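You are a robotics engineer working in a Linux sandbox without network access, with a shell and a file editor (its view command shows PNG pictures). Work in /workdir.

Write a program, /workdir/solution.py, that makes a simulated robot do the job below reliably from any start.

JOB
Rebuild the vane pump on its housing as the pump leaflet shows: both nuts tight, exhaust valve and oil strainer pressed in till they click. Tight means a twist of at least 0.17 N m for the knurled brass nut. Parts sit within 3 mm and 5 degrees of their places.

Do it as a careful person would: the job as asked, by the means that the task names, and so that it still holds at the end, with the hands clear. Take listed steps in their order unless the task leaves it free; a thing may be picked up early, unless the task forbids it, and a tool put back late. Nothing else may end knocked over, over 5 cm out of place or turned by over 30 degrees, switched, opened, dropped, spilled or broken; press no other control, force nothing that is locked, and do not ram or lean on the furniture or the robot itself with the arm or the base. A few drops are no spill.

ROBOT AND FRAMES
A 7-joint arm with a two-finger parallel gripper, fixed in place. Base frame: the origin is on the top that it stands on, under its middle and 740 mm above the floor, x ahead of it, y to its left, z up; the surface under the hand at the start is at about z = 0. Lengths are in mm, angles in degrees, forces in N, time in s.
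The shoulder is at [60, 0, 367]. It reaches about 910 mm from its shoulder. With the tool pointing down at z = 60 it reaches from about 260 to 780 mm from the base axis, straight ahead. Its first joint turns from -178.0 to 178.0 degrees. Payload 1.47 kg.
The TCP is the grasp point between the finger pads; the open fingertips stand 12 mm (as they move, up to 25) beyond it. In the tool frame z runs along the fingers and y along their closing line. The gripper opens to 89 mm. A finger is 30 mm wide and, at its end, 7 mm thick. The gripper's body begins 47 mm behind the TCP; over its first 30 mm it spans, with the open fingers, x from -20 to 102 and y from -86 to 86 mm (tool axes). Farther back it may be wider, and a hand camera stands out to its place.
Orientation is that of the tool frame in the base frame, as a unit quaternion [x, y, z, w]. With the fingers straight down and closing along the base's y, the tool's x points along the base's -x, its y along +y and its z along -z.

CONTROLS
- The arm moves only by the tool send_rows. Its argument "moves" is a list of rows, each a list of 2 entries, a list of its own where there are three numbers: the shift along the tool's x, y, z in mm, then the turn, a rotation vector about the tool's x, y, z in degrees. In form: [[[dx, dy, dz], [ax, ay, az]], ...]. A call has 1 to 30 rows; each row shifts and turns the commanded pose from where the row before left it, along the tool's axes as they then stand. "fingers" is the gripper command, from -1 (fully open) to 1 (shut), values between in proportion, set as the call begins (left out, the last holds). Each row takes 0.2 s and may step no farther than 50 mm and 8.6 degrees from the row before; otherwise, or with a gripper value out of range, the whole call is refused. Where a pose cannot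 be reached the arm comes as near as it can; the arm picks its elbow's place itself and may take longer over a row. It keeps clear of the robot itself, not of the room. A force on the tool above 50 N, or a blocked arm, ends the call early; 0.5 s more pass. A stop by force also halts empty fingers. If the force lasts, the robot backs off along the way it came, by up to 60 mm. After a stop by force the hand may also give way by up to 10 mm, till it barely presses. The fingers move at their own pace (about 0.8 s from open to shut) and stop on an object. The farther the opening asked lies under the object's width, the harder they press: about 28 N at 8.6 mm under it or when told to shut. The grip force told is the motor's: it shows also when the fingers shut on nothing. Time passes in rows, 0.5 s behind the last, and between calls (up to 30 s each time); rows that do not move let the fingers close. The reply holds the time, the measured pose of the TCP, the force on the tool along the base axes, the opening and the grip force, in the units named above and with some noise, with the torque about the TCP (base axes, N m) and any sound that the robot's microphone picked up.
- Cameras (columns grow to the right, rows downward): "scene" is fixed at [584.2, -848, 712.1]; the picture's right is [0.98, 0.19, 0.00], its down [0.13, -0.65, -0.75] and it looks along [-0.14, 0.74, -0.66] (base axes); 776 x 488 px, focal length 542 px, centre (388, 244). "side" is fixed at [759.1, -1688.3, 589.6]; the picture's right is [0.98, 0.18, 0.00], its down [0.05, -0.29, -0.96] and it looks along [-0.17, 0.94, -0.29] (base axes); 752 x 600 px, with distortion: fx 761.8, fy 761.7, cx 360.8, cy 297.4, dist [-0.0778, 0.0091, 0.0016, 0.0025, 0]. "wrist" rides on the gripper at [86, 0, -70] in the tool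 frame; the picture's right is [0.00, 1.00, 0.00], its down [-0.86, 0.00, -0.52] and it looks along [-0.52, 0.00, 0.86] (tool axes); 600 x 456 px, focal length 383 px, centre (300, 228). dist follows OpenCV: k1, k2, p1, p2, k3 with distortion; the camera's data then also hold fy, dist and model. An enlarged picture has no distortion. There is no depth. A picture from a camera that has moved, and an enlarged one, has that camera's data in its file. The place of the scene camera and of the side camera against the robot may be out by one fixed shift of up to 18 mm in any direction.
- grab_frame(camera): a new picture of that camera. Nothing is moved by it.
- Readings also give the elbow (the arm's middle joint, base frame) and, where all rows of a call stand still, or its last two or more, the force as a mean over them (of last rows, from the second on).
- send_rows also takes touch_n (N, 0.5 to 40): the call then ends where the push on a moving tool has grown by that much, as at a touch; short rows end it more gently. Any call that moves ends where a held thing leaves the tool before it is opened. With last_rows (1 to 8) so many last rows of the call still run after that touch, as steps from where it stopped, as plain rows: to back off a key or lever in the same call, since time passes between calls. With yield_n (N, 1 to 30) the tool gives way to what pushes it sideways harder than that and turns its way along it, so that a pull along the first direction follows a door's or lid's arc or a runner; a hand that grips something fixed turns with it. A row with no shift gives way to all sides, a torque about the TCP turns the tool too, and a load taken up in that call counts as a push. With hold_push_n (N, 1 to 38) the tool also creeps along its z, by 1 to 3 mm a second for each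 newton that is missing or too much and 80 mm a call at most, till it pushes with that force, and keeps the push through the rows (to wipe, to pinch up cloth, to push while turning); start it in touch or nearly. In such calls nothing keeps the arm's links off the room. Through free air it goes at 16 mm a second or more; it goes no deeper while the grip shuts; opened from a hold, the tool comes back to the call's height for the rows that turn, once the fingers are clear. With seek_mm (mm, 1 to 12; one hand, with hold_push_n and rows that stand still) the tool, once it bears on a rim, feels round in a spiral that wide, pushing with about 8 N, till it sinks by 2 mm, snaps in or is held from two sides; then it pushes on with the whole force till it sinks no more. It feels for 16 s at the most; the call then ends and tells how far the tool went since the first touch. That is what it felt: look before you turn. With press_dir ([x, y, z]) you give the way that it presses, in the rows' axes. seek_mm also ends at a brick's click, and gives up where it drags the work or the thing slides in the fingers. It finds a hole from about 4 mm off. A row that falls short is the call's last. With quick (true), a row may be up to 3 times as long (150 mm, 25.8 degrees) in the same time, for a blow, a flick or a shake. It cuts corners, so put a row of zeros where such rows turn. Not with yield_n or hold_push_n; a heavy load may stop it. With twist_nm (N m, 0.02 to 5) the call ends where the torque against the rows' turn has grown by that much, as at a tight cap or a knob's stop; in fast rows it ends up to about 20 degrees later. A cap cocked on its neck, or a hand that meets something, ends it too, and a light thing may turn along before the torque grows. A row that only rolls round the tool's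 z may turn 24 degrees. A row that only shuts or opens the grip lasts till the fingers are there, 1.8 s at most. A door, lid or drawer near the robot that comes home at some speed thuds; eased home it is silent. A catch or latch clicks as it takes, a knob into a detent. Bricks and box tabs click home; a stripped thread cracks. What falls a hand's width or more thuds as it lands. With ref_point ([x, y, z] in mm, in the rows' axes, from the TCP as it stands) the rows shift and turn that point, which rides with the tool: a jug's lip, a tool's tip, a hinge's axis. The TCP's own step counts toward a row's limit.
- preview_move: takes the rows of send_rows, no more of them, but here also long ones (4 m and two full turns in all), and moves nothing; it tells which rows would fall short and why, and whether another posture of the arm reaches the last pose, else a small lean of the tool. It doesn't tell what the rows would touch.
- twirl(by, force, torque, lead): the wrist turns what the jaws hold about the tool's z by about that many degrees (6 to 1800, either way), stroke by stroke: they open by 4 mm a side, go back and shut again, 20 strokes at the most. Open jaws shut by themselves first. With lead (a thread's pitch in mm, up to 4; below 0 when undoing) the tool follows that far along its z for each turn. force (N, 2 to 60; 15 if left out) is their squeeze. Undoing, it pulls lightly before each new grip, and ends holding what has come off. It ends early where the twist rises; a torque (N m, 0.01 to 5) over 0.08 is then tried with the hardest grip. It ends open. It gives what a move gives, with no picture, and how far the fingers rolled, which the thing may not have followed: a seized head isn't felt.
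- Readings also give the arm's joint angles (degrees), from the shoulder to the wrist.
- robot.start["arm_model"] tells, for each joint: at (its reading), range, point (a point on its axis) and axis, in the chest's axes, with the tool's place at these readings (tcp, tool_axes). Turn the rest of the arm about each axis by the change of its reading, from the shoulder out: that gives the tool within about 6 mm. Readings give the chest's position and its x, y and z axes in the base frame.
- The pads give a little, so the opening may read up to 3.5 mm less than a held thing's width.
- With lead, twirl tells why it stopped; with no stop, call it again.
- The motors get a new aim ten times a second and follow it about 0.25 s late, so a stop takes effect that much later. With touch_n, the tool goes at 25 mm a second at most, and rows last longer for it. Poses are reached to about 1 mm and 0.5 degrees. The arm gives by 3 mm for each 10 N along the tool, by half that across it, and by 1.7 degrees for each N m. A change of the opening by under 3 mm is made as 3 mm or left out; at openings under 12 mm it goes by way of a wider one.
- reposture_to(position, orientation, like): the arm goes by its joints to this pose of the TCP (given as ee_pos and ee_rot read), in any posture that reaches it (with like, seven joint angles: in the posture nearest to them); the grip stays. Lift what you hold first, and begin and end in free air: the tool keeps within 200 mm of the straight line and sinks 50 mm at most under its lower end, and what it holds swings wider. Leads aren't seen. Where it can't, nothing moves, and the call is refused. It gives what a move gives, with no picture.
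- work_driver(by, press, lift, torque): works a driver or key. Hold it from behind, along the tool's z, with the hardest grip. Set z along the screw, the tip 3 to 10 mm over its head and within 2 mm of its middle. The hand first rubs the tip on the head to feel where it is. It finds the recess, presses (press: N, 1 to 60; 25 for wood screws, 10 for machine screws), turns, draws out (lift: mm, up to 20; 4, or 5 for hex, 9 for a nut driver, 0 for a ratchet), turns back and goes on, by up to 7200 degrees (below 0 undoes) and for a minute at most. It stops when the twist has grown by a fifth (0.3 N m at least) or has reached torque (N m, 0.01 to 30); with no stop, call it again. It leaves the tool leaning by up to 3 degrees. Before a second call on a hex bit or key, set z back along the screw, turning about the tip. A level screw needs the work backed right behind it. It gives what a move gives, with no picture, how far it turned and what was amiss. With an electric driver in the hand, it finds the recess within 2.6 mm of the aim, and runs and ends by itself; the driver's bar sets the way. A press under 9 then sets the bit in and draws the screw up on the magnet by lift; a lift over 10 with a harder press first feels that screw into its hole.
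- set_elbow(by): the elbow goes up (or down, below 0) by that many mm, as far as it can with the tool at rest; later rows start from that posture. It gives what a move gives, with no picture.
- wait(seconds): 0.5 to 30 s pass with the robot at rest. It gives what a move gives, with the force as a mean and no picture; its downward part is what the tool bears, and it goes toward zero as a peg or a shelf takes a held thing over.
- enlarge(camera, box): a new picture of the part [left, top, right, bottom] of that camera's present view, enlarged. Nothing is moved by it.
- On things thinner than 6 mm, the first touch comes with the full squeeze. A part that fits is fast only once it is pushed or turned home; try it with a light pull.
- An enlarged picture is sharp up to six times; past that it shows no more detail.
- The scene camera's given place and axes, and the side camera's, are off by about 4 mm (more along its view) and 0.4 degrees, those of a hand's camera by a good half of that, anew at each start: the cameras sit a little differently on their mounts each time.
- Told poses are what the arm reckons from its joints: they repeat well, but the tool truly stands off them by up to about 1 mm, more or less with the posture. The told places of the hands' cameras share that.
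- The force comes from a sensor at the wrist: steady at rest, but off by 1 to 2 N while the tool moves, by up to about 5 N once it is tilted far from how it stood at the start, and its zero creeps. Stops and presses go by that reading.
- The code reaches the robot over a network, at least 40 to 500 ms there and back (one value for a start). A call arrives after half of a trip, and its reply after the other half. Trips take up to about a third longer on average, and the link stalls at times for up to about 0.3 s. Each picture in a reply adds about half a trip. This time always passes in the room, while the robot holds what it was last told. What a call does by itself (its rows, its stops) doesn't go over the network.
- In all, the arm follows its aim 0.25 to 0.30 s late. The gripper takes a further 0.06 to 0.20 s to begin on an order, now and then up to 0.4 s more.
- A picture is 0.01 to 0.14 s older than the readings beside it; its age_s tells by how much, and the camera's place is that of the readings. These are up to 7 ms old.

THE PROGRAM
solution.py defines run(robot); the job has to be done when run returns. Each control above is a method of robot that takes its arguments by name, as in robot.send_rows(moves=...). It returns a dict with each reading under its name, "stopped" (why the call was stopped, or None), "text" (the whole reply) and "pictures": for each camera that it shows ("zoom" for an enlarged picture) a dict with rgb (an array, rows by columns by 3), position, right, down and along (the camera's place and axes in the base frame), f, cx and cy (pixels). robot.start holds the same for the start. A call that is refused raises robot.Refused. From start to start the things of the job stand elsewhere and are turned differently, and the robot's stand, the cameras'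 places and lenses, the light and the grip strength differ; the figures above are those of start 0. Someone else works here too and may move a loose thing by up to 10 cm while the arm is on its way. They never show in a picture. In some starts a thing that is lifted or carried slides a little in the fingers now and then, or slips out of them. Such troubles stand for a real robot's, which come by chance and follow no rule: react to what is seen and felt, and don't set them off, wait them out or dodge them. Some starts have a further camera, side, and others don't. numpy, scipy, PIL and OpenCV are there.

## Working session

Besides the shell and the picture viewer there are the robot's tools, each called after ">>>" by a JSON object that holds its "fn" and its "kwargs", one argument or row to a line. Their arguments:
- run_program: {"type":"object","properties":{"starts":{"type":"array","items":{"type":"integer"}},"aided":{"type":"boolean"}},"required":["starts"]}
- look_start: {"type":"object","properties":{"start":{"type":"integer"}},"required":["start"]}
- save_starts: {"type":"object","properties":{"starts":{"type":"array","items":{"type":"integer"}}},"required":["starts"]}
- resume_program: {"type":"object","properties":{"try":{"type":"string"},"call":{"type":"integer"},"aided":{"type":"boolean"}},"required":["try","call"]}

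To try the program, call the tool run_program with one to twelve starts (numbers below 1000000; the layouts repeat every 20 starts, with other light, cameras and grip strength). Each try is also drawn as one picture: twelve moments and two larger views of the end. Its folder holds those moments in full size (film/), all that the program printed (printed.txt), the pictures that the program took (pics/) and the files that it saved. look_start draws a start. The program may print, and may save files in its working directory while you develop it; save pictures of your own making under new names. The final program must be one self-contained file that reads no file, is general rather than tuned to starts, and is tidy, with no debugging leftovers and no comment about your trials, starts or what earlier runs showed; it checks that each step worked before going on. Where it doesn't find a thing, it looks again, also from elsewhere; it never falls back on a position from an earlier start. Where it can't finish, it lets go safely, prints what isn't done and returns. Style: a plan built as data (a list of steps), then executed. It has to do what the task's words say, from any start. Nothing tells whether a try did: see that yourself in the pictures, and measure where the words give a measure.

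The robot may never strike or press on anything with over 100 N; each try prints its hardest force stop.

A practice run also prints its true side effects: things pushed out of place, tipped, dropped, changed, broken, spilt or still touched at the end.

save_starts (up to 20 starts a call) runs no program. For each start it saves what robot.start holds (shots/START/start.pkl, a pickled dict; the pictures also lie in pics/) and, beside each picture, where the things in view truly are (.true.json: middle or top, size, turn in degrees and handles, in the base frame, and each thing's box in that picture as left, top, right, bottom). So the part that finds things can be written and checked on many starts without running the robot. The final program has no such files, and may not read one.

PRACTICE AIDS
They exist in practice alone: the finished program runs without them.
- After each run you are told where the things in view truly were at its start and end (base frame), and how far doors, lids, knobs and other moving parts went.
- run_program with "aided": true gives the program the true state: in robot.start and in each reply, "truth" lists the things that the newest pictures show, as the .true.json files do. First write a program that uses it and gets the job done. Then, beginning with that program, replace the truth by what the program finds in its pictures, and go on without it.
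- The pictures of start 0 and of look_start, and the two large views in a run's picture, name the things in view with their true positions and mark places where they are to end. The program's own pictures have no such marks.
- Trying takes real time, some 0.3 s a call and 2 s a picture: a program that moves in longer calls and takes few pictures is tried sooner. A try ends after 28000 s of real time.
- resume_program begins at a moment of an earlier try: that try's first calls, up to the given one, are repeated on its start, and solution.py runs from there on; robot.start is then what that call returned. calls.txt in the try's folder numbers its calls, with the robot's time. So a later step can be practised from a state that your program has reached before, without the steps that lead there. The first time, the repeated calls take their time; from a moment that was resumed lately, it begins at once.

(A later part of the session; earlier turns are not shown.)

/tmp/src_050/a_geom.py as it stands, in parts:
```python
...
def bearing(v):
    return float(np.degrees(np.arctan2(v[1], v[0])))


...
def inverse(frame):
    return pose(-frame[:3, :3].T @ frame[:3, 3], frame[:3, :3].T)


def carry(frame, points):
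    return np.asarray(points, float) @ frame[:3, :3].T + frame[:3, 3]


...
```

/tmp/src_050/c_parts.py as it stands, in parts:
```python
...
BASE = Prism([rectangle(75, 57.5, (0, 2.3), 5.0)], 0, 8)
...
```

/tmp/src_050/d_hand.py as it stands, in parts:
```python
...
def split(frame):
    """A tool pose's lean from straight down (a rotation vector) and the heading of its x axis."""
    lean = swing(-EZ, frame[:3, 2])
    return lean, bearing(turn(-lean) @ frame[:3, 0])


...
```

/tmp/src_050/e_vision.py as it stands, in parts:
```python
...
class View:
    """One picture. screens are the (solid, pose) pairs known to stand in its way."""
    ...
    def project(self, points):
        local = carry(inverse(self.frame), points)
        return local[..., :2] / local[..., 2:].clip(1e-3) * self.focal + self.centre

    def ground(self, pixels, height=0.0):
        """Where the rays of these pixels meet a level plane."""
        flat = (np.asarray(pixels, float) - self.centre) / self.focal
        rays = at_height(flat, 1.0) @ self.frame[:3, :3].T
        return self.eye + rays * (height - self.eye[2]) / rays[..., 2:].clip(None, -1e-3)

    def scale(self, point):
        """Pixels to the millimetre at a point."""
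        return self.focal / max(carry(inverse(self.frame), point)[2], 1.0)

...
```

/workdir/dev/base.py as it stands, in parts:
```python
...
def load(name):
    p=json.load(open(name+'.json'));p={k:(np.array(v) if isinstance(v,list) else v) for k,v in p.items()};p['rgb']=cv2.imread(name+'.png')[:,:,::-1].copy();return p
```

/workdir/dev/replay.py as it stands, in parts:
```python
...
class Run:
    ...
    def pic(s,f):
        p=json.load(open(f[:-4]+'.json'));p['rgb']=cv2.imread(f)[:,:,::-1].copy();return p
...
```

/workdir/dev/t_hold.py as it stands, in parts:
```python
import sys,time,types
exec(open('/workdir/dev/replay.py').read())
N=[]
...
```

```bash
cd /workdir && awk 'NR>=540' runs/051_start196/calls.txt | cut -c1-170 | head -110; cat dev/tpic.py; cat dev/replay.py
```

```text
540 3523.7 s twirl
541 3593.3 s twirl
542 3594.9 s send_rows
543 3595.0 s enlarge
544 3595.3 s preview_move
545 3597.3 s send_rows
546 3597.4 s enlarge
547 3597.7 s preview_move
548 3603.5 s send_rows
549 3604.9 s reposture_to
550 3605.0 s enlarge
551 3605.8 s preview_move
552 3608.6 s send_rows
553 3608.7 s enlarge
554 3609.7 s preview_move
555 3612.7 s send_rows
556 3612.8 s enlarge
557 3613.4 s grab_frame
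558 3619.9 s send_rows
559 3620.1 s preview_move
560 3622.8 s send_rows
561 3622.9 s enlarge
562 3624.7 s send_rows
563 3627.9 s send_rows
564 3629.5 s send_rows
565 3631.7 s send_rows
566 3631.8 s preview_move
567 3637.0 s send_rows
568 3637.1 s enlarge
569 3638.8 s send_rows
570 3643.1 s send_rows
571 3644.5 s send_rows
572 3646.1 s send_rows
573 3646.2 s preview_move
574 3648.2 s send_rows
575 3648.3 s enlarge
576 3649.0 s preview_move
577 3653.4 s send_rows
578 3653.6 s enlarge
579 3656.1 s send_rows
580 3656.2 s preview_move
581 3662.6 s send_rows
582 3662.7 s enlarge
583 3664.2 s send_rows
584 3667.6 s send_rows
585 3669.4 s send_rows
586 3671.6 s send_rows
587 3671.7 s preview_move
588 3676.9 s send_rows
589 3677.0 s enlarge
590 3678.5 s send_rows
591 3682.1 s send_rows
592 3683.1 s send_rows
593 3684.1 s send_rows
594 3685.2 s send_rows
595 3686.2 s send_rows
596 3687.2 s send_rows
597 3688.2 s send_rows
598 3689.2 s send_rows
599 3690.2 s send_rows
600 3691.2 s send_rows
601 3691.3 s enlarge
602 3692.6 s send_rows
603 3693.6 s send_rows
604 3694.6 s send_rows
605 3695.6 s send_rows
606 3696.6 s send_rows
607 3697.6 s send_rows
608 3698.6 s send_rows
609 3699.6 s send_rows
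610 3700.6 s send_rows
611 3701.6 s send_rows
612 3708.0 s send_rows
613 3709.3 s send_rows
614 3709.3 s enlarge
615 3710.7 s send_rows
616 3711.7 s send_rows
617 3712.7 s send_rows
618 3713.7 s send_rows
619 3714.7 s send_rows
620 3715.7 s send_rows
621 3716.7 s send_rows
622 3717.7 s send_rows
623 3718.7 s send_rows
624 3719.8 s send_rows
625 3737.0 s send_rows
626 3738.2 s send_rows
627 3738.3 s enlarge
628 3739.7 s send_rows
629 3740.7 s send_rows
630 3741.7 s send_rows
631 3742.7 s send_rows
632 3743.7 s send_rows
633 3744.7 s send_rows
634 3745.7 s send_rows
635 3746.7 s send_rows
636 3747.8 s send_rows
637 3749.0 s send_rows
638 3750.0 s send_rows
639 3751.0 s send_rows
640 3752.0 s send_rows
641 3753.0 s send_rows
642 3754.0 s send_rows
643 3755.0 s send_rows
644 3756.0 s send_rows
645 3757.0 s send_rows
646 3758.2 s send_rows
647 3758.3 s enlarge
648 3759.6 s send_rows
649 3761.8 s send_rows
import glob,cv2,numpy as np,sys
d='/workdir/runs/%s/'%sys.argv[1]
t=[l.split()[:2] for l in open(d+'calls.txt') if 'enlarge' in l]
fs=sorted(glob.glob(d+'pics/*_zoom.png'),key=lambda f:int(f.split('/')[-1].split('_')[0]))
ims=[]
for (n,a),f in zip(t,fs):
    if float(sys.argv[2])<float(a)<float(sys.argv[3]):
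        im=cv2.resize(cv2.imread(f),(256,195),interpolation=cv2.INTER_AREA);cv2.putText(im,n+' '+a,(2,16),0,0.5,(0,255,255),1);ims.append(im)
print(len(ims))
while len(ims)%5: ims.append(ims[0]*0)
cv2.imwrite('/workdir/v/m.png',np.vstack([np.hstack(ims[i:i+5]) for i in range(0,len(ims),5)]))
# rebuilds camera error + pump pose of a FINAL-build run from its pictures:  R=Run('035_start119'); R.view(call,opening)
import glob,json,pickle
exec(''.join(open(f).read() for f in sorted(glob.glob('/workdir/src/[a-z]_*.py'))))
np.set_printoptions(precision=2,suppress=True,linewidth=200)
def note(*a): pass
class Run:
    def __init__(s,name):
        s.d=d='/workdir/runs/%s/'%name
        s.calls=[int(l.split()[0]) for l in open(d+'calls.txt') if 'enlarge' in l]
        key=lambda f:int(f.split('/')[-1].split('_')[0])
        s.files=dict(zip(s.calls,sorted(glob.glob(d+'pics/*_zoom.png'),key=key)))
        s.wrist=Camera(s.pic(sorted(glob.glob(d+'pics/*_wrist.png'),key=key)[0]))
        p=s.pic(sorted(glob.glob(d+'pics/*_scene.png'),key=key)[0]);s.scene=Camera(p);s.overview=sv=View(p,s.scene)
        s.base=base=find_base(sv,sv.ground(sv.size/2),500)[0]
        views=[s.view(s.calls[0])]
        frames=[base@pose(yaw=yaw+half) for yaw in range(-9,10,3) for half in (0,180)]
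        frames=[fit(views,HOUSING,f,(5,5,5,0,0,3),4) for f in best_matches(views[0],HOUSING,frames,40)]
        pump=max(frames,key=lambda f:agreement(views[0],HOUSING,f))
        for c in s.calls[1:5]: views.insert(0,s.view(c))
        for reach in (12,3): pump=fit(views,HOUSING,shifted(pump,-EZ*pump[2,3]),(5,5,0,0,0,2),reach,(3,3,4,.4,.4,.4))
        s.pump=pump
    def pic(s,f):
        p=json.load(open(f[:-4]+'.json'));p['rgb']=cv2.imread(f)[:,:,::-1].copy();return p
    def view(s,c,opening=88.9):
        v=View(s.pic(s.files[c]),s.wrist);v.screens.append((hand_at(opening),v.tool));return v
def draw(v,items):
    im=v.rgb[:,:,::-1].copy()
    for shape,f,col in items:
        for p in v.outline(shape,f)[1]: cv2.circle(im,tuple(np.rint(p).astype(int).tolist()),1,col,-1)
    return im
```

```bash
cd /workdir && tail -8 runs/051_start196/calls.txt; grep -n twirl runs/051_start196/calls.txt | awk -F: '{print $2}' | awk '{printf "%s@%s ",$1,$2}'; echo; ls -l --time-style=+%H:%M:%S runs/051_start196/pics/*zoom.png | awk '{print $6, $7}' | sed 's#runs/051_start196/pics/##' | sort -k2 -n | awk 'NR%8==0' | tr '\n' ' '; echo; for d in runs/051_*; do stat -c '%y %n' $d/printed.txt | cut -c12-19,36-; done; ps aux --sort=-%cpu | head -5
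```

```text
712 5305.6 s send_rows
713 5305.7 s enlarge
714 5307.5 s send_rows
715 5307.6 s preview_move
716 5313.0 s send_rows
717 5314.5 s reposture_to
718 5316.3 s send_rows
719 5378.1 s twirl
462@881.2 463@950.2 464@1018.9 465@1087.8 466@1156.9 467@1226.2 468@1296.1 469@1365.2 480@1440.7 481@1509.5 482@1577.9 483@1646.5 484@1715.9 485@1784.7 486@1853.7 487@1922.5 498@1997.9 499@2066.7 500@2135.8 501@2204.8 502@2274.1 503@2343.0 504@2411.8 505@2475.2 516@2551.0 517@2620.5 518@2689.5 519@2758.6 520@2827.7 521@2896.9 522@2966.0 523@3035.1 534@3111.1 535@3179.6 536@3248.7 537@3317.7 538@3386.5 539@3454.7 540@3523.7 541@3593.3 669@3850.3 670@3919.3 671@3988.4 672@4057.9 673@4127.1 674@4196.1 675@4265.2 676@4334.0 687@4409.4 688@4477.8 689@4541.7 690@4592.4 691@4620.5 692@4694.4 693@4721.2 694@4748.9 701@4817.5 702@4886.3 703@4955.3 704@5024.5 705@5094.0 706@5163.6 707@5232.8 708@5301.9 719@5378.1 
00:00:00 032_zoom.png 00:00:00 100_zoom.png 00:00:00 173_zoom.png 00:00:00 217_zoom.png 00:00:00 259_zoom.png 00:00:00 315_zoom.png 00:00:00 359_zoom.png 00:00:00 400_zoom.png 00:00:00 451_zoom.png 00:00:00 482_zoom.png 00:00:00 553_zoom.png 00:00:00 624_zoom.png 00:00:00 672_zoom.png 00:00:00 751_zoom.png 
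22:20:41 runs/051_start180/printed.txt
22:25:59 runs/051_start192/printed.txt
22:22:24 runs/051_start193/printed.txt
22:27:53 runs/051_start194/printed.txt
22:24:38 runs/051_start195/printed.txt
05:30:33 runs/051_start196/printed.txt
22:24:25 runs/051_start197/printed.txt
22:21:05 runs/051_start198/printed.txt
22:27:40 runs/051_start199/printed.txt
22:25:27 runs/051_start200/printed.txt
22:20:37 runs/051_start201/printed.txt
22:26:28 runs/051_start202/printed.txt
USER       PID %CPU %MEM    VSZ   RSS TTY      STAT START   TIME COMMAND
root         1  0.3  0.3  65400 13268 ?        S<Ll Jan01   3:19 /process_api --firecracker-init --addr 0.0.0.0:2024 --max-ws-buffer-size 32768 --block-local-connections --log-vsock-port 5002 --control-vsock-port 5001 --listen-vsock-port 2024 --tcp-readiness-only --auth-required
root      6403  0.1  0.0      0     0 ?        I    05:36   0:01 [kdamond.0]
root        15  0.0  0.0      0     0 ?        I    Jan01   0:05 [rcu_preempt]
```

View /workdir/runs/051_start196/film.png

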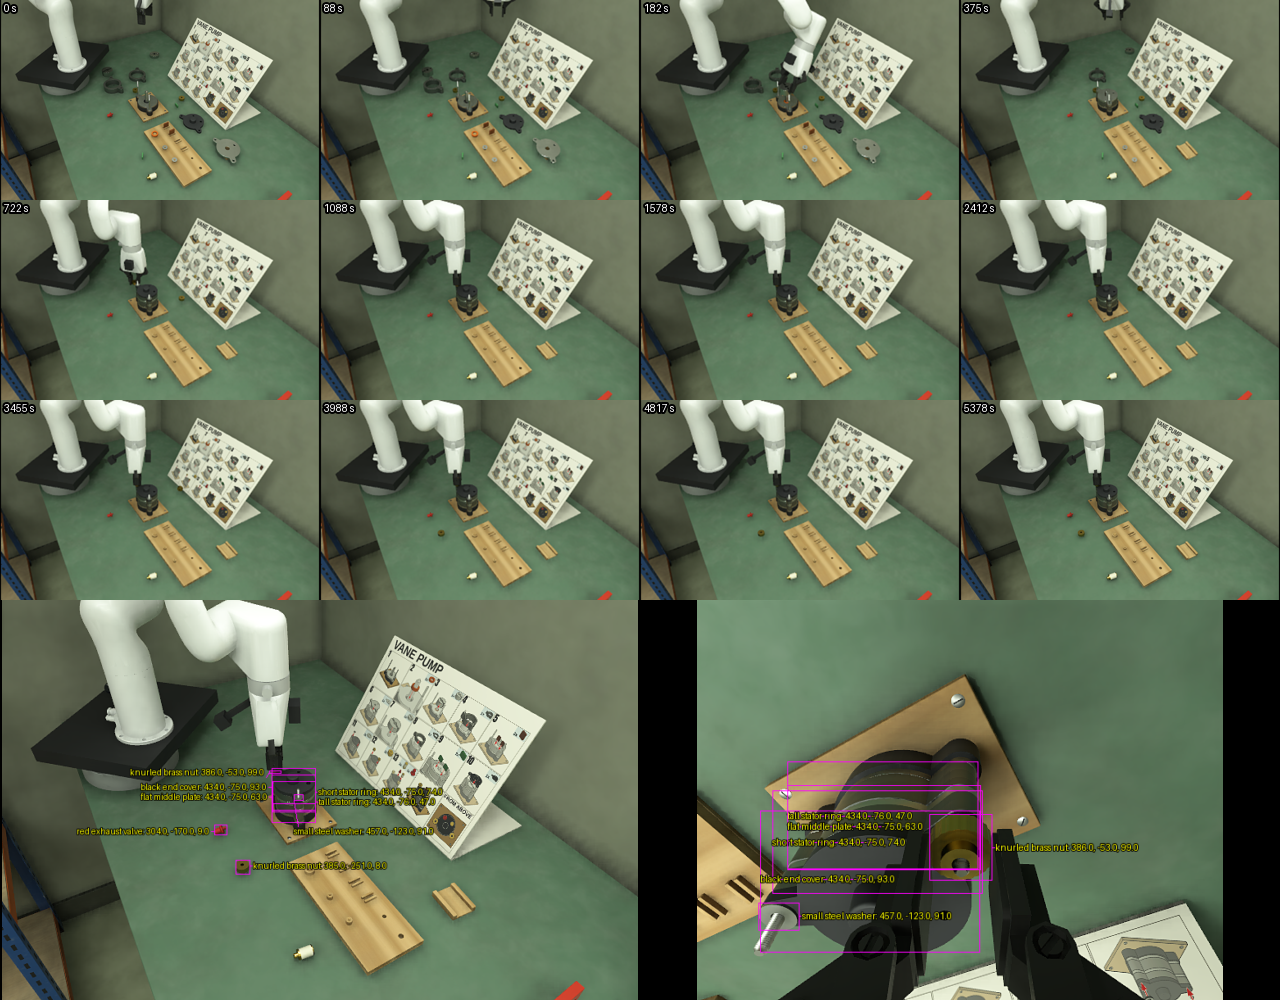

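```bash
cd /workdir && python3 dev/tpic.py 051_start196 700 3600; awk 'NR>=425 && NR<=480' runs/051_start196/calls.txt | awk '{printf "%s@%s:%s ",$1,$2,substr($4,1,7)}'; echo; for d in runs/051_* runs/049_*; do echo -n "$(basename $d | cut -c10-) "; grep twirl $d/calls.txt | awk '{printf "%d ",$2-p; p=$2}' | cut -c1-70; echo; done | grep -v '^$'; grep -n "TWIST\|NUT_LEAD" src/*.py | head -4
```

```text
25
425@761.9:preview 426@765.1:send_ro 427@765.2:enlarge 428@765.5:preview 429@771.3:send_ro 430@772.7:repostu 431@772.8:enlarge 432@773.6:preview 433@776.0:send_ro 434@776.1:enlarge 435@778.7:preview 436@781.5:send_ro 437@781.6:enlarge 438@782.5:preview 439@783.7:send_ro 440@783.8:enlarge 441@787.1:preview 442@789.1:send_ro 443@789.2:enlarge 444@791.4:send_ro 445@794.0:send_ro 446@795.8:send_ro 447@798.0:send_ro 448@798.1:preview 449@800.7:send_ro 450@800.8:enlarge 451@802.3:send_ro 452@805.4:send_ro 453@806.4:send_ro 454@807.4:send_ro 455@810.6:send_ro 456@812.2:send_ro 457@814.0:send_ro 458@815.3:send_ro 459@815.3:preview 460@817.8:send_ro 461@819.6:send_ro 462@881.2:twirl 463@950.2:twirl 464@1018.9:twirl 465@1087.8:twirl 466@1156.9:twirl 467@1226.2:twirl 468@1296.1:twirl 469@1365.2:twirl 470@1366.8:send_ro 471@1366.8:enlarge 472@1367.1:preview 473@1369.0:send_ro 474@1369.0:enlarge 475@1370.8:send_ro 476@1370.9:preview 477@1376.3:send_ro 478@1377.9:repostu 479@1379.7:send_ro 480@1440.7:twirl 
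180 774 60 24 16 24 109 60 24 13 13 
192 823 60 33 15 7 104 61 24 13 16 
193 944 60 20 13 13 104 60 23 13 7 
194 927 60 24 14 25 101 60 23 17 32 
195 821 60 33 13 13 106 60 24 17 15 
196 881 69 68 68 69 69 69 69 75 68 68 68 69 68 69 68 75 68 69 69 69 68 68 
197 972 60 24 7 13 102 60 24 17 32 
198 699 59 24 17 22 120 60 24 7 15 
199 953 60 26 24 32 105 60 24 13 8 
200 912 60 32 17 7 110 60 24 17 15 
201 766 59 24 14 21 101 59 23 12 7 
202 890 60 24 13 13 128 60 24 13 7 
172 800 60 24 15 17 108 60 31 14 14 
173 689 60 32 13 7 101 59 23 12 7 
174 898 60 32 12 16 109 60 24 13 12 
175 803 60 24 18 41 105 60 24 13 7 
176 932 61 33 16 17 109 61 24 13 8 
177 977 60 24 13 13 121 60 24 17 23 
178 841 60 24 13 8 111 60 24 13 13 
179 793 60 25 13 15 121 60 25 23 13 
180 
183 841 60 33 15 16 110 60 23 8 13 
185 932 60 33 17 18 115 60 23 17 31 
191 816 61 24 14 23 108 61 24 13 17 
src/c_parts.py:10:NUT_LEAD, NUT_TWIST, SNUG_TWIST = 1.0, 0.25, 0.32
src/i_work.py:500:            reply = arm.take_in(self.robot.twirl(by=1800, force=15, torque=NUT_TWIST, lead=NUT_LEAD))
src/i_work.py:504:                    arm.take_in(self.robot.twirl(by=60, force=60, torque=SNUG_TWIST, lead=NUT_LEAD))
```

View /workdir/v/m.png

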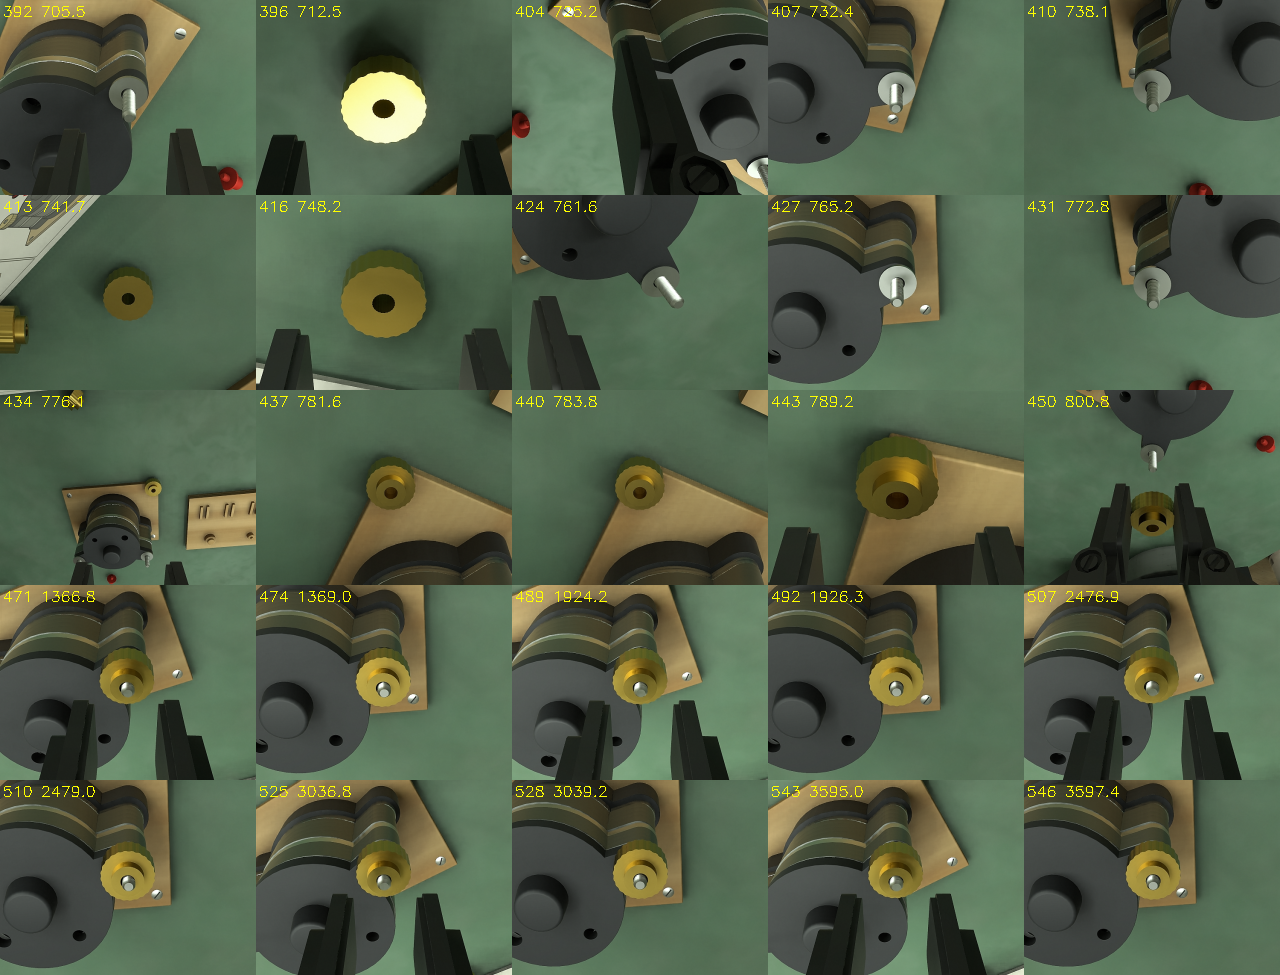

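```bash
cd /workdir; grep -n twirl runs/051_start202/calls.txt | tail -1; python3 dev/tpic.py 051_start202 1200 1420; grep -c enlarge runs/051_start202/calls.txt; grep grab_frame runs/051_start202/calls.txt | tr '\n' ' '
```

```text
481:481 1236.7 s twirl
28
266
1 0.2 s grab_frame 293 574.4 s grab_frame 487 1245.5 s grab_frame 649 1556.3 s grab_frame 827 1907.8 s grab_frame 
```

View /workdir/runs/051_start202/film.png

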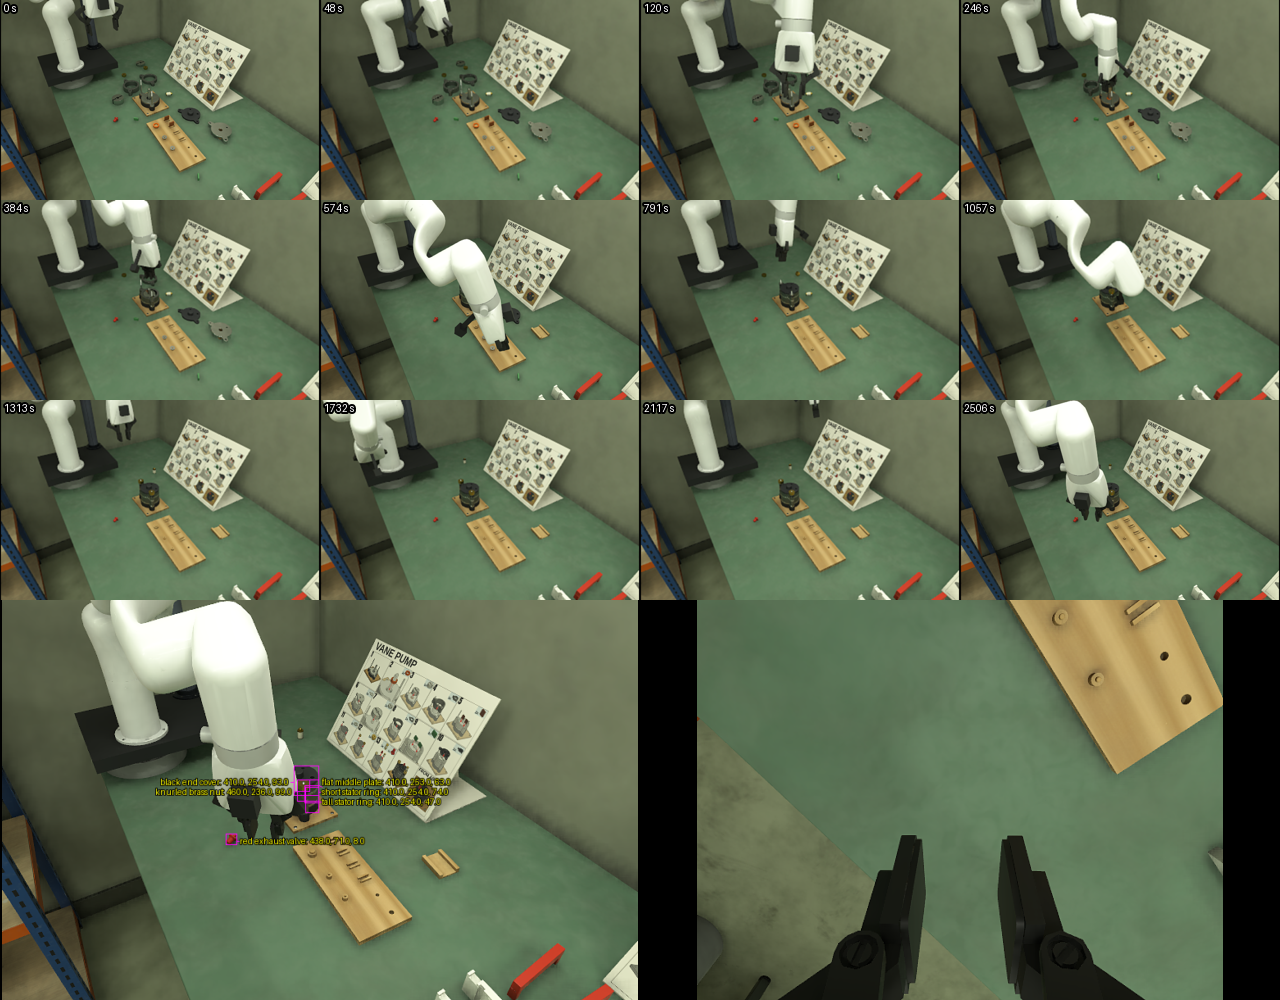

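```bash
cd /workdir && sed -n 135,237p src/g_world.py; sed -n 331,520p src/g_world.py
```

```text
        """Notes a loose part, unless a fitted one or one that was seen better is in its place."""
        def overlaps(other):
            return np.linalg.norm(other.middle - part.middle) < 0.9 * min(other.kind.shape.radius, part.kind.shape.radius)
        rivals = [other for other in self.loose if overlaps(other)]
        if not any(map(overlaps, self.fitted)) and all(other.rank < part.rank for other in rivals):
            self.loose = [other for other in self.loose if other not in rivals] + [part]


def likeness(view, kind, frame):
    """How well a picture bears out a part in this pose, from 0 to 1."""
    points = carry(frame, kind.shape.skin[::5])
    shown = min(1.0, view.holds(view.project(points)).mean() + 0.25 * kind.flat, view.shows(points).mean() + 0.25)
    return agreement(view, kind.shape, frame) * min(1.0, 0.4 + 1.5 * colour_share(view, kind.shape, kind.tint, frame)) * shown ** 2


def settle(view, kind, frame):
    """Fits a part that lies still near a pose."""
    doubt = 0.15 * (kind.rest_of(frame)[0] == kind.rare)
    if kind.flat:
        free = fit([view], kind.shape, frame, (5, 5, 8, 0, 0, 4))
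        top, rise = carry(free, kind.face), free[2, 3] - frame[2, 3]
        frame, doubt = shifted(free, view.ground(view.project(top), top[2] - rise) - top), (rise / 14) ** 2
    frame = fit([view], kind.shape, frame, (3, 3, 0.05, 0, 0, 6))
    return Part(kind, frame, max(0.0, likeness(view, kind, frame) - doubt), view)


def cross_check(part, view):
    """The part as its own view and another one show it together."""
    kind = part.kind
    frames = [part.frame] + best_matches(view, kind.shape, [part.frame], 3)
    other = best_of(settle(view, kind, frame) for frame in frames)
    quality = np.sqrt(part.quality * other.quality) - (np.linalg.norm(other.middle - part.middle) / 9) ** 2
    between = nudged(part.frame, change_between(part.frame, other.frame) / 2)
    return Part(kind, fit([view, part.view], kind.shape, between, (1, 1, 0.05, 0, 0, 3)), quality, view, True)


def leant(view, part):
    """Fits a part that may lean on something, with its lowest point on the same floor."""
    kind, parts = part.kind, []
    for way in [np.zeros(3), *level_ways(range(0, 360, 90))]:
        frame = kind.grounded(turn(14 * way) @ part.frame[:3, :3], part.middle, part.floor)
        for reach in (0.12 * kind.shape.radius + 1, 1.5):
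            middle = carry(frame, kind.shape.middle) if reach == 1.5 else part.middle
            height = carry(kind.grounded(frame[:3, :3], middle, part.floor), kind.shape.middle)[2]
            frame = kind.grounded(frame[:3, :3], view.ground(view.project(middle), height), part.floor)
            frame = fit([view], kind.shape, frame, (4, 4, 1, 8, 8, 6), reach)
        parts.append(Part(kind, frame, likeness(view, kind, frame) - 0.1, view))
    return best_of(parts)


def triangulated(part, other):
    """A part that leans or lies on something, from its readings in two views."""
    kind, views, parts = part.kind, [other.view, part.view], []
    rays = np.column_stack([seen.middle - seen.view.eye for seen in (part, other)])
    lengths = np.linalg.lstsq(rays * (1, -1), other.view.eye - part.view.eye, rcond=None)[0]
    middle = (part.view.eye + other.view.eye + rays @ lengths) / 2
    for seen in (part, other):
        frame = shifted(seen.frame, middle - seen.middle)
        for reach in (4, 2, 1):
            frame = fit(views, kind.shape, frame, (2, 2, 2, 8, 8, 8), reach)
        quality = np.sqrt(np.prod([likeness(view, kind, frame) for view in views])) - 0.1
        parts.append(Part(kind, frame, quality, other.view, True))
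    return best_of(parts)


def spot(view, kind, bench, anyhow=False):
    """Parts of a kind that a view may show; with anyhow, also those that have fallen and lie oddly."""
    marks = []
    if kind.circles:
        centres = circle_centres(view, kind.circles, kind.face[2] + kind.perch * (1 - anyhow / 2))
        marks += [(centre, kind.face, [0]) for centre in centres]
    if anyhow or not kind.circles:
        rests = range(bool(kind.circles), len(kind.rests))
        marks += [(centre, kind.shape.middle, rests) for centre in blob_centres(view, kind.tint, kind.shape.radius)]
    for centre, mark, rests in marks:
        floors = set(bench.floor_at(centre + at_height(rectangle(8, 8, step=20), 0.0)).round())
        if kind.perch:
            perched = kind.flat or TRAY_TOP in floors
            floors = ({kind.perch} if perched else set()) | (floors if anyhow else set())
        parts = []
        for floor, rest in product(floors, rests):
            frames = [kind.resting(rest, centre, floor, yaw) for yaw in kind.yaws(rest)]
            frames = [shifted(frame, view.ground(view.project(centre), carry(frame, mark)[2]) - carry(frame, mark))
                      for frame in frames]
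            if mark is not kind.face or colour_share(view, kind.shape, kind.tint, frames[0]) > 0.2:
                frames = best_matches(view, kind.shape, frames, 2 if mark is kind.face else 8, 1 if kind.flat else 3)
                parts += [settle(view, kind, frame) for frame in frames]
        yield from parts
        parts.sort(key=lambda part: -part.quality)
        if anyhow and parts and 0.12 < parts[0].quality < 0.7:
            yield from (part for part in (leant(view, level) for level in parts[:2]) if part.tilt > 3)


def sift(view, parts):
    """The believable ones of these parts; of those that overlap in the view, the best."""
    kept = []
    for part in sorted(parts, key=lambda part: -part.rank - 0.2 * part.kind.flat):
        taken = [view.project(np.vstack([other.skin, other.middle])) for other in kept]
        gaps = [np.linalg.norm(pixels - view.project(part.middle), axis=1).min() for pixels in taken]
        if part.quality > BELIEVABLE and min(gaps, default=np.inf) > 5 * view.scale(part.middle):
            kept.append(part)
    return kept

                if agreement(view, shape, better) > 0.5:
                    return better
        return frame

    def outline_bench(self, view):
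        """Finds the edges of the bench top, and how promising each place on it is in a search for parts."""
        bench = self.bench
        bare = ndimage.binary_opening(bench.bare_cells(view), iterations=2)
        patches, _ = ndimage.label(bare)
        square = max((bench.pump @ pose(yaw=yaw) for yaw in range(0, 360, 90)), key=lambda frame: frame[:3, 1] @ bench.leaflet[:3, 1])
        bench.fence = Fence(bench.cells[patches == np.bincount(patches[bare]).argmax()], square)
        x, y, _ = np.moveaxis(carry(inverse(bench.leaflet), bench.cells), -1, 0)
        reach = bench.distances(self.arm.kinematics.shoulder)
        free = (reach > 115) & (reach < FARTHEST) & ~((abs(x) < LEAFLET_HALF[0]) & (y > 0))
        free &= (bench.fence.room(bench.cells) > 0) & (bench.distances(bench.pump[:3, 3]) > 45)
        self.promise = free * np.where(ndimage.binary_erosion(bare, iterations=3), 0.15, 1.0)

    def measure_housing(self):
        """Fits the housing from four sides, which also tells how the hand's camera sits on its mount."""
        bench, eyes = self.bench, self.eyes
        views = [eyes.look(carry(bench.pump, EZ * 40), 120, 380)]
        frames = [bench.pump @ pose(yaw=yaw + half) for yaw in range(-9, 10, 3) for half in (0, 180)]
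        frames = [fit(views, HOUSING, frame, (5, 5, 5, 0, 0, 3), 4) for frame in best_matches(views[0], HOUSING, frames, 40)]
        bench.pump = max(frames, key=lambda frame: agreement(views[0], HOUSING, frame))
        if agreement(views[0], HOUSING, bench.pump) < 0.5:
            raise Trouble("the housing is not where it seemed to be")
        sides = self.arm.kinematics.azimuth(bench.pump) + 180 + np.copysign(1, self.arm.joints[6]) * np.array([-140, -50, 50, 140])
        for side, distance, slant in zip(sides, (210, 260, 210, 260), (18, 38, 38, 18)):
            views.insert(0, eyes.look(carry(bench.pump, EZ * 55), 70, distance, [side], slant))
        for reach in (12, 3):
            on_bench = shifted(bench.pump, -EZ * bench.pump[2, 3])
            bench.pump = fit(views, HOUSING, on_bench, (5, 5, 0, 0, 0, 2), reach, (3, 3, 4, 0.4, 0.4, 0.4))
        note('housing', eyes.wrist.error, bench.pump[:3, 3], turn_vector(bench.pump), np.array([agreement(w, HOUSING, bench.pump) for w in views]))
        if np.median([agreement(view, HOUSING, bench.pump) for view in views]) < 0.5:
            raise Trouble("the views of the housing do not agree")
        note('shaft', max(range(-90, 90, 5), key=lambda y: sum(agreement(view, SHAFT, bench.pump @ pose(yaw=y)) for view in views[:4])))

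    def spot_all(self, view, kinds, anyhow=True):
        return [part for kind in kinds for part in spot(view, kind, self.bench, anyhow)]

    def note_parts(self, view, parts):
        bench = self.bench
        for part in sift(view, parts):
            in_pump = part.kind.flat and np.linalg.norm((part.frame - bench.pump)[:2, 3]) < 45
            in_reach = np.linalg.norm((part.middle - self.arm.kinematics.shoulder)[:2]) < FARTHEST
            if in_reach and not in_pump and bench.fence.room(part.middle) > 0:
                bench.add(part)
                note('  saw', part.kind.name, part.middle, part.rest, part.tilt, part.rank)

    def sweep(self, centre, distance=450.0, slant=28.0):
        """Views that between them cover the bench, beginning round a point."""
        bench = self.bench
        wanted = self.promise * np.exp(-bench.distances(centre) / 130)
        for _ in range(45):
            if not wanted.any():
                return
            point = bench.cells.reshape(-1, 3)[ndimage.gaussian_filter(wanted, 0.15 * distance / bench.CELL).argmax()]
            nearest = bench.cells[wanted > 0][bench.distances(point)[wanted > 0].argmin()]
            wanted[bench.distances(nearest) < 35] = 0
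            try:
                view = self.eyes.screened(self.eyes.look(point, 0.38 * distance, distance, slant=slant))
            except NoWay:
                wanted[bench.distances(point) < 80] = 0
                continue
            wanted[bench.cells_in(view, 42)] = 0
            yield view

    def survey(self):
        """Looks over the bench till every part of the job has been seen."""
        for view in islice(self.sweep(self.bench.pump[:3, 3]), 16):
            self.note_parts(view, self.spot_all(view, dict.fromkeys(self.kinds), anyhow=False))
            if not Counter(self.kinds) - Counter(part.kind for part in self.bench.loose if part.quality > 0.7):
                return

    def align_tray(self):
        """Turns the tray's frame so that its holders are under the parts that stand on it."""
        bench = self.bench

        def held(tray):
            holders = carry(tray, [holder.middle for holder in HOLDERS])
            return sum(np.linalg.norm((holders - part.middle)[:, :2], axis=1).min() < 8 for part in bench.loose)

        bench.tray = max(bench.tray, bench.tray @ pose(yaw=180), key=held)

    def take_stock(self):
        """Finds the fixtures and the parts; if that fails, tries again with the arm swung to either side."""
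        arm, start = self.arm, self.arm.aim
        for aside in (0, 20, -20):
            if aside:
                arm.move(shifted(arm.aim, EZ * (start - arm.aim)[2, 3]))
                arm.move(pose(yaw=aside) @ start, 120)
            with suppress(Trouble):
                self.find_fixtures()
                self.survey()
                return self.align_tray()
        raise Missing("housing, tray and leaflet are not all to be seen")

    def close_look(self, kind, point, sides=()):
        radius = kind.shape.radius + 35
        return self.eyes.screened(self.eyes.look(point, radius, 200 + 1.5 * radius, sides))

    def look_again(self, kind, point):
        view = self.close_look(kind, point)
        self.note_parts(view, self.spot_all(view, lookalikes(kind)))

    def verify(self, part, lead):
        """Looks at a part from another side. The best reading of both views is sure if it has that lead on all others."""
        self.bench.forget(part)
        with suppress(NoWay):
            sides = bearing(part.middle - part.view.eye) + np.array([-120, -70, 70, 120])
            view = self.close_look(part.kind, part.middle, sides)
            parts = self.spot_all(view, lookalikes(part.kind))
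            rivals = [other for other in parts if other.quality > 0.4 and np.linalg.norm(other.middle - part.middle) < 25]
            readings = [cross_check(part, view)] + [cross_check(other, part.view) for other in rivals]
            if best_of(readings).quality < 0.7 or best_of(readings).tilt > 3:
                free = [triangulated(part, other) for other in sorted(rivals, key=lambda other: -other.quality)[:4]
                        if other.kind is part.kind]
                readings = [other for other in readings if other.tilt < 3 or not free]
                readings += [other for other in free if self.bench.props_up(other) or not readings]
            best = best_of(readings)
            best.sure = all(other.lies_like(best) or other.quality <= best.quality - lead for other in readings)
            note('  verify', best.kind.name, best.middle, best.rest, best.tilt, best.quality, best.sure)
            self.note_parts(view, parts + [best])

    def known(self, kind, least=0.0):
        return best_of(part for part in self.bench.loose if part.kind is kind and part.rank > least)

    def search(self, kind, near):
        """Searches outward from a point, from two heights, till a part of this kind is seen for sure."""
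        for distance, slant in ((400, 28), (330, 8)):
            for view in self.sweep(near, distance, slant):
                self.note_parts(view, self.spot_all(view, lookalikes(kind)))
                if part := self.verified(kind):
                    return part
        raise Missing(f"no {kind.name} is to be seen")

    def verified(self, kind):
        """The best known part of a kind, looked at again unless it is plain how it lies."""
        for lead in (0.1, 0.1, 0.07, 0.04, 0.02, 0, 0):
            part = self.known(kind)
            if part is None or part.sure:
                return part
            in_the_open = np.linalg.norm((part.frame - self.bench.pump)[:2, 3]) > 110
            if kind.circles and part.quality > 0.8 and in_the_open and not part.rest and part.tilt < 1 and kind not in self.fallen:
                return part
            self.verify(part, lead)
        return None

    def find(self, kind, near):
        """A loose part of this kind, seen well enough to plan a grasp."""
        return self.verified(kind) or self.search(kind, near)
```

```bash
cd /workdir && cat > /tmp/t202.py <<'EOF'
exec(open('/workdir/dev/replay.py').read())
R=Run('051_start202');print(R.pump[:3,3],bearing(R.pump[:3,0]))
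key=lambda f:int(f.split('/')[-1].split('_')[0])
sv=View(R.pic(sorted(glob.glob(R.d+'pics/*_scene.png'),key=key)[-1]),R.scene)
err=(carry(R.pump,(*BASE.loops[0].mean(0),0))-R.base[:3,3])*(1,1,0)
P=sv.ground(np.array([300*776/640,135*488/400]),8)+err;print('P',P)
ims=[];cs=[]
for c in R.calls:
    if c<480: continue
    p=json.load(open(R.files[c][:-4]+'.json'));p['rgb']=np.zeros((8,8,3),np.uint8)
    v=View(p,R.wrist);px=v.project(P)
    if 10<px[0]<590 and 10<px[1]<446 and carry(inverse(v.frame),P)[2]>0:
        im=cv2.imread(R.files[c]);h=int(28*v.scale(P));im=cv2.getRectSubPix(im,(2*h,2*h),tuple(map(float,px)));im=cv2.resize(im,(160,160));cv2.putText(im,str(c),(2,14),0,.5,(0,255,255),1);ims.append(im);cs.append(c)
print(cs)
ims=ims[:40]
while len(ims)%8: ims.append(ims[0]*0)
cv2.imwrite('/workdir/v/m.png',np.vstack([np.hstack(ims[i:i+8]) for i in range(0,len(ims),8)]))
EOF
python3 /tmp/t202.py; sed -n 1,134p src/g_world.py
```

```text
[409.65 250.11   0.  ] -0.1046746821828596
P [130.58 413.38   8.  ]
[502, 550, 553, 615, 645, 648, 669, 675, 678, 733, 787, 812, 822, 837, 844, 847, 857, 860, 906, 960, 966, 990, 993, 1038, 1071, 1074]
# ---------------------------------------------------------------- finding the parts

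BELIEVABLE = 0.55
FARTHEST = 880.0


class Missing(Exception):
    """A thing is nowhere on the bench."""


class Part:
    """view is the picture in which it was last seen; sure, whether two pictures agree on how it lies."""

    def __init__(self, kind, frame, quality=1.0, view=None, sure=False):
        self.kind, self.frame, self.quality, self.view, self.sure = kind, frame, quality, view, sure

    @property
    def rank(self):
        return self.quality + self.sure

    @property
    def middle(self):
        return carry(self.frame, self.kind.shape.middle)

    @property
    def skin(self):
        return carry(self.frame, self.kind.shape.skin)

    @property
    def floor(self):
        return self.skin[:, 2].min()

    @property
    def rest(self):
        return self.kind.rest_of(self.frame)[0]

    @property
    def tilt(self):
        """The angle by which it is off its nearest rest, as when it leans on something."""
        return self.kind.rest_of(self.frame)[1]

    def lies_like(self, other, tolerance=3.0):
        if other.kind is not self.kind or np.linalg.norm(other.middle - self.middle) > tolerance:
            return False
        if self.kind.round:
            return angle_between(self.frame[:3, 2], other.frame[:3, 2]) < 15
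        return any(np.linalg.norm(change_between(self.frame @ twin, other.frame)[3:]) < 15 for twin in self.kind.twins)


def best_of(parts):
    return max(parts, key=lambda part: part.rank, default=None)


class Bench:
    """What is known to stand on the bench."""
    CELL = 6.0

    def __init__(self, shoulder):
        self.stand = stand_clouds(shoulder)
        self.pump = self.tray = self.leaflet = self.fence = None
        self.loose, self.fitted, self.posts = [], [], []
        self.cells = at_height(grid(shoulder[:2] - 900, shoulder[:2] + 900, self.CELL), 0.0)

    def leaflet_points(self):
        face = np.vstack([grid(6 - LEAFLET_HALF, LEAFLET_HALF - 6, 12.0).reshape(-1, 2), rectangle(*LEAFLET_HALF, step=5.0)])
        foot = rectangle(LEAFLET_HALF[0], LEAFLET_FOOT / 2, (0, LEAFLET_FOOT / 2), 6.0)
        return carry(self.leaflet, np.vstack([carry(LEAFLET_SLOPE, at_height(face, 0.0)), at_height(foot, 2.0)]))

    def obstacles(self, but=None):
        posts = self.posts + [carry(self.tray, holder.skin) for holder in HOLDERS]
        groups = list(zip(self.stand, (3, 3, 8, 8)))
        groups += [(post, 0) for post in posts if not but or np.linalg.norm((post.mean(0) - but.skin.mean(0))[:2]) > 8]
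        groups += [(carry(self.pump, shape.skin), 0) for shape in (HOUSING, CASTING, SHAFT, SCREWS)]
        groups += [(part.skin, 0) for part in self.loose + self.fitted if part is not but]
        return Obstacles(groups + [(carry(self.tray, TRAY.skin), 0), (self.leaflet_points(), 3)], self.fence)

    def stack_top(self):
        layers = [part for part in self.fitted if part.kind in lookalikes(PLATE)]
        return max((carry(part.frame, part.kind.face)[2] for part in layers), default=HOUSING.solids[0].high)

    def screen(self):
        """All that is big enough to hide a loose part."""
        clouds = [column(BASE.loops[0], 0, BASE.high)]
        for margin, top in ((3, CASTING.solids[0].high), (0, self.stack_top())):
            ears = np.vstack([arc(stud, 8.85 + margin)[::3] for stud in STUDS])
            clouds += [column(loop, 0, top) for loop in (ears, arc(BODY_CENTRE, BODY_RADIUS + margin)[::6])]
        return Screen([*(carry(self.pump, points) for points in clouds), self.stand[0], self.leaflet_points(),
                       carry(self.tray, column(TRAY.solids[0].loops[0], 0, TRAY_TOP))])

    def assembly(self):
        """The pump as far as it is built: base, studs, shaft and the uppermost layer."""
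        body, base, *posts = HOUSING.solids
        top = self.stack_top()
        uppermost = [Placed(solid, inverse(self.pump) @ part.frame) for part in self.fitted
                     if part.skin[:, 2].max() > top - 2 and (part.kind.flat or part.kind.round) for solid in part.kind.shape.solids]
        if top > body.high:
            body = Prism([eared_outline()], body.low, top - 1)
            body.sharp_edges = join_edges([])
        return Shape(body, base, *posts, *uppermost)

    def floor_at(self, points):
        """Height of the bench, the tray, the housing's base or the pump under each point."""
        floors = np.zeros(np.shape(points)[:-1])
        slabs = [(BASE, self.pump), (TRAY.solids[0], self.tray), (HOUSING.solids[0], self.pump)]
        slabs += [(part.kind.shape.solids[0], part.frame) for part in self.fitted if part.kind.flat]
        for slab, frame in slabs:
            local = carry(inverse(frame), points)
            over = slab.inside(at_height(local[..., :2], slab.high - 1))
            floors = np.maximum(floors, over * (slab.high + frame[2, 3]))
        return floors

    def props_up(self, part):
        """Whether a part stands off the floor as if it lay or leant on something."""
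        lift = part.floor - self.floor_at(part.skin[::7]).min()
        return lift > -2.5 and (lift > 3 or np.radians(part.tilt) * part.kind.shape.radius > 1.5)

    def cells_in(self, view, border=3):
        seen = view.holds(view.project(self.cells), border)
        seen[seen] = view.shows(self.cells[seen] + EZ * TRAY_TOP)
        return seen

    def bare_cells(self, view):
        """The cells in which a view shows the bare bench."""
        bare = self.cells_in(view)
        bare[bare] = view.sample(cv2.medianBlur(np.uint8(view.tinted(BENCH)), 3), self.cells[bare])
        return bare

    def distances(self, point):
        return np.linalg.norm(self.cells[..., :2] - point[:2], axis=2)

    def forget(self, part):
        self.loose = [other for other in self.loose if other is not part]

    def add(self, part):
```

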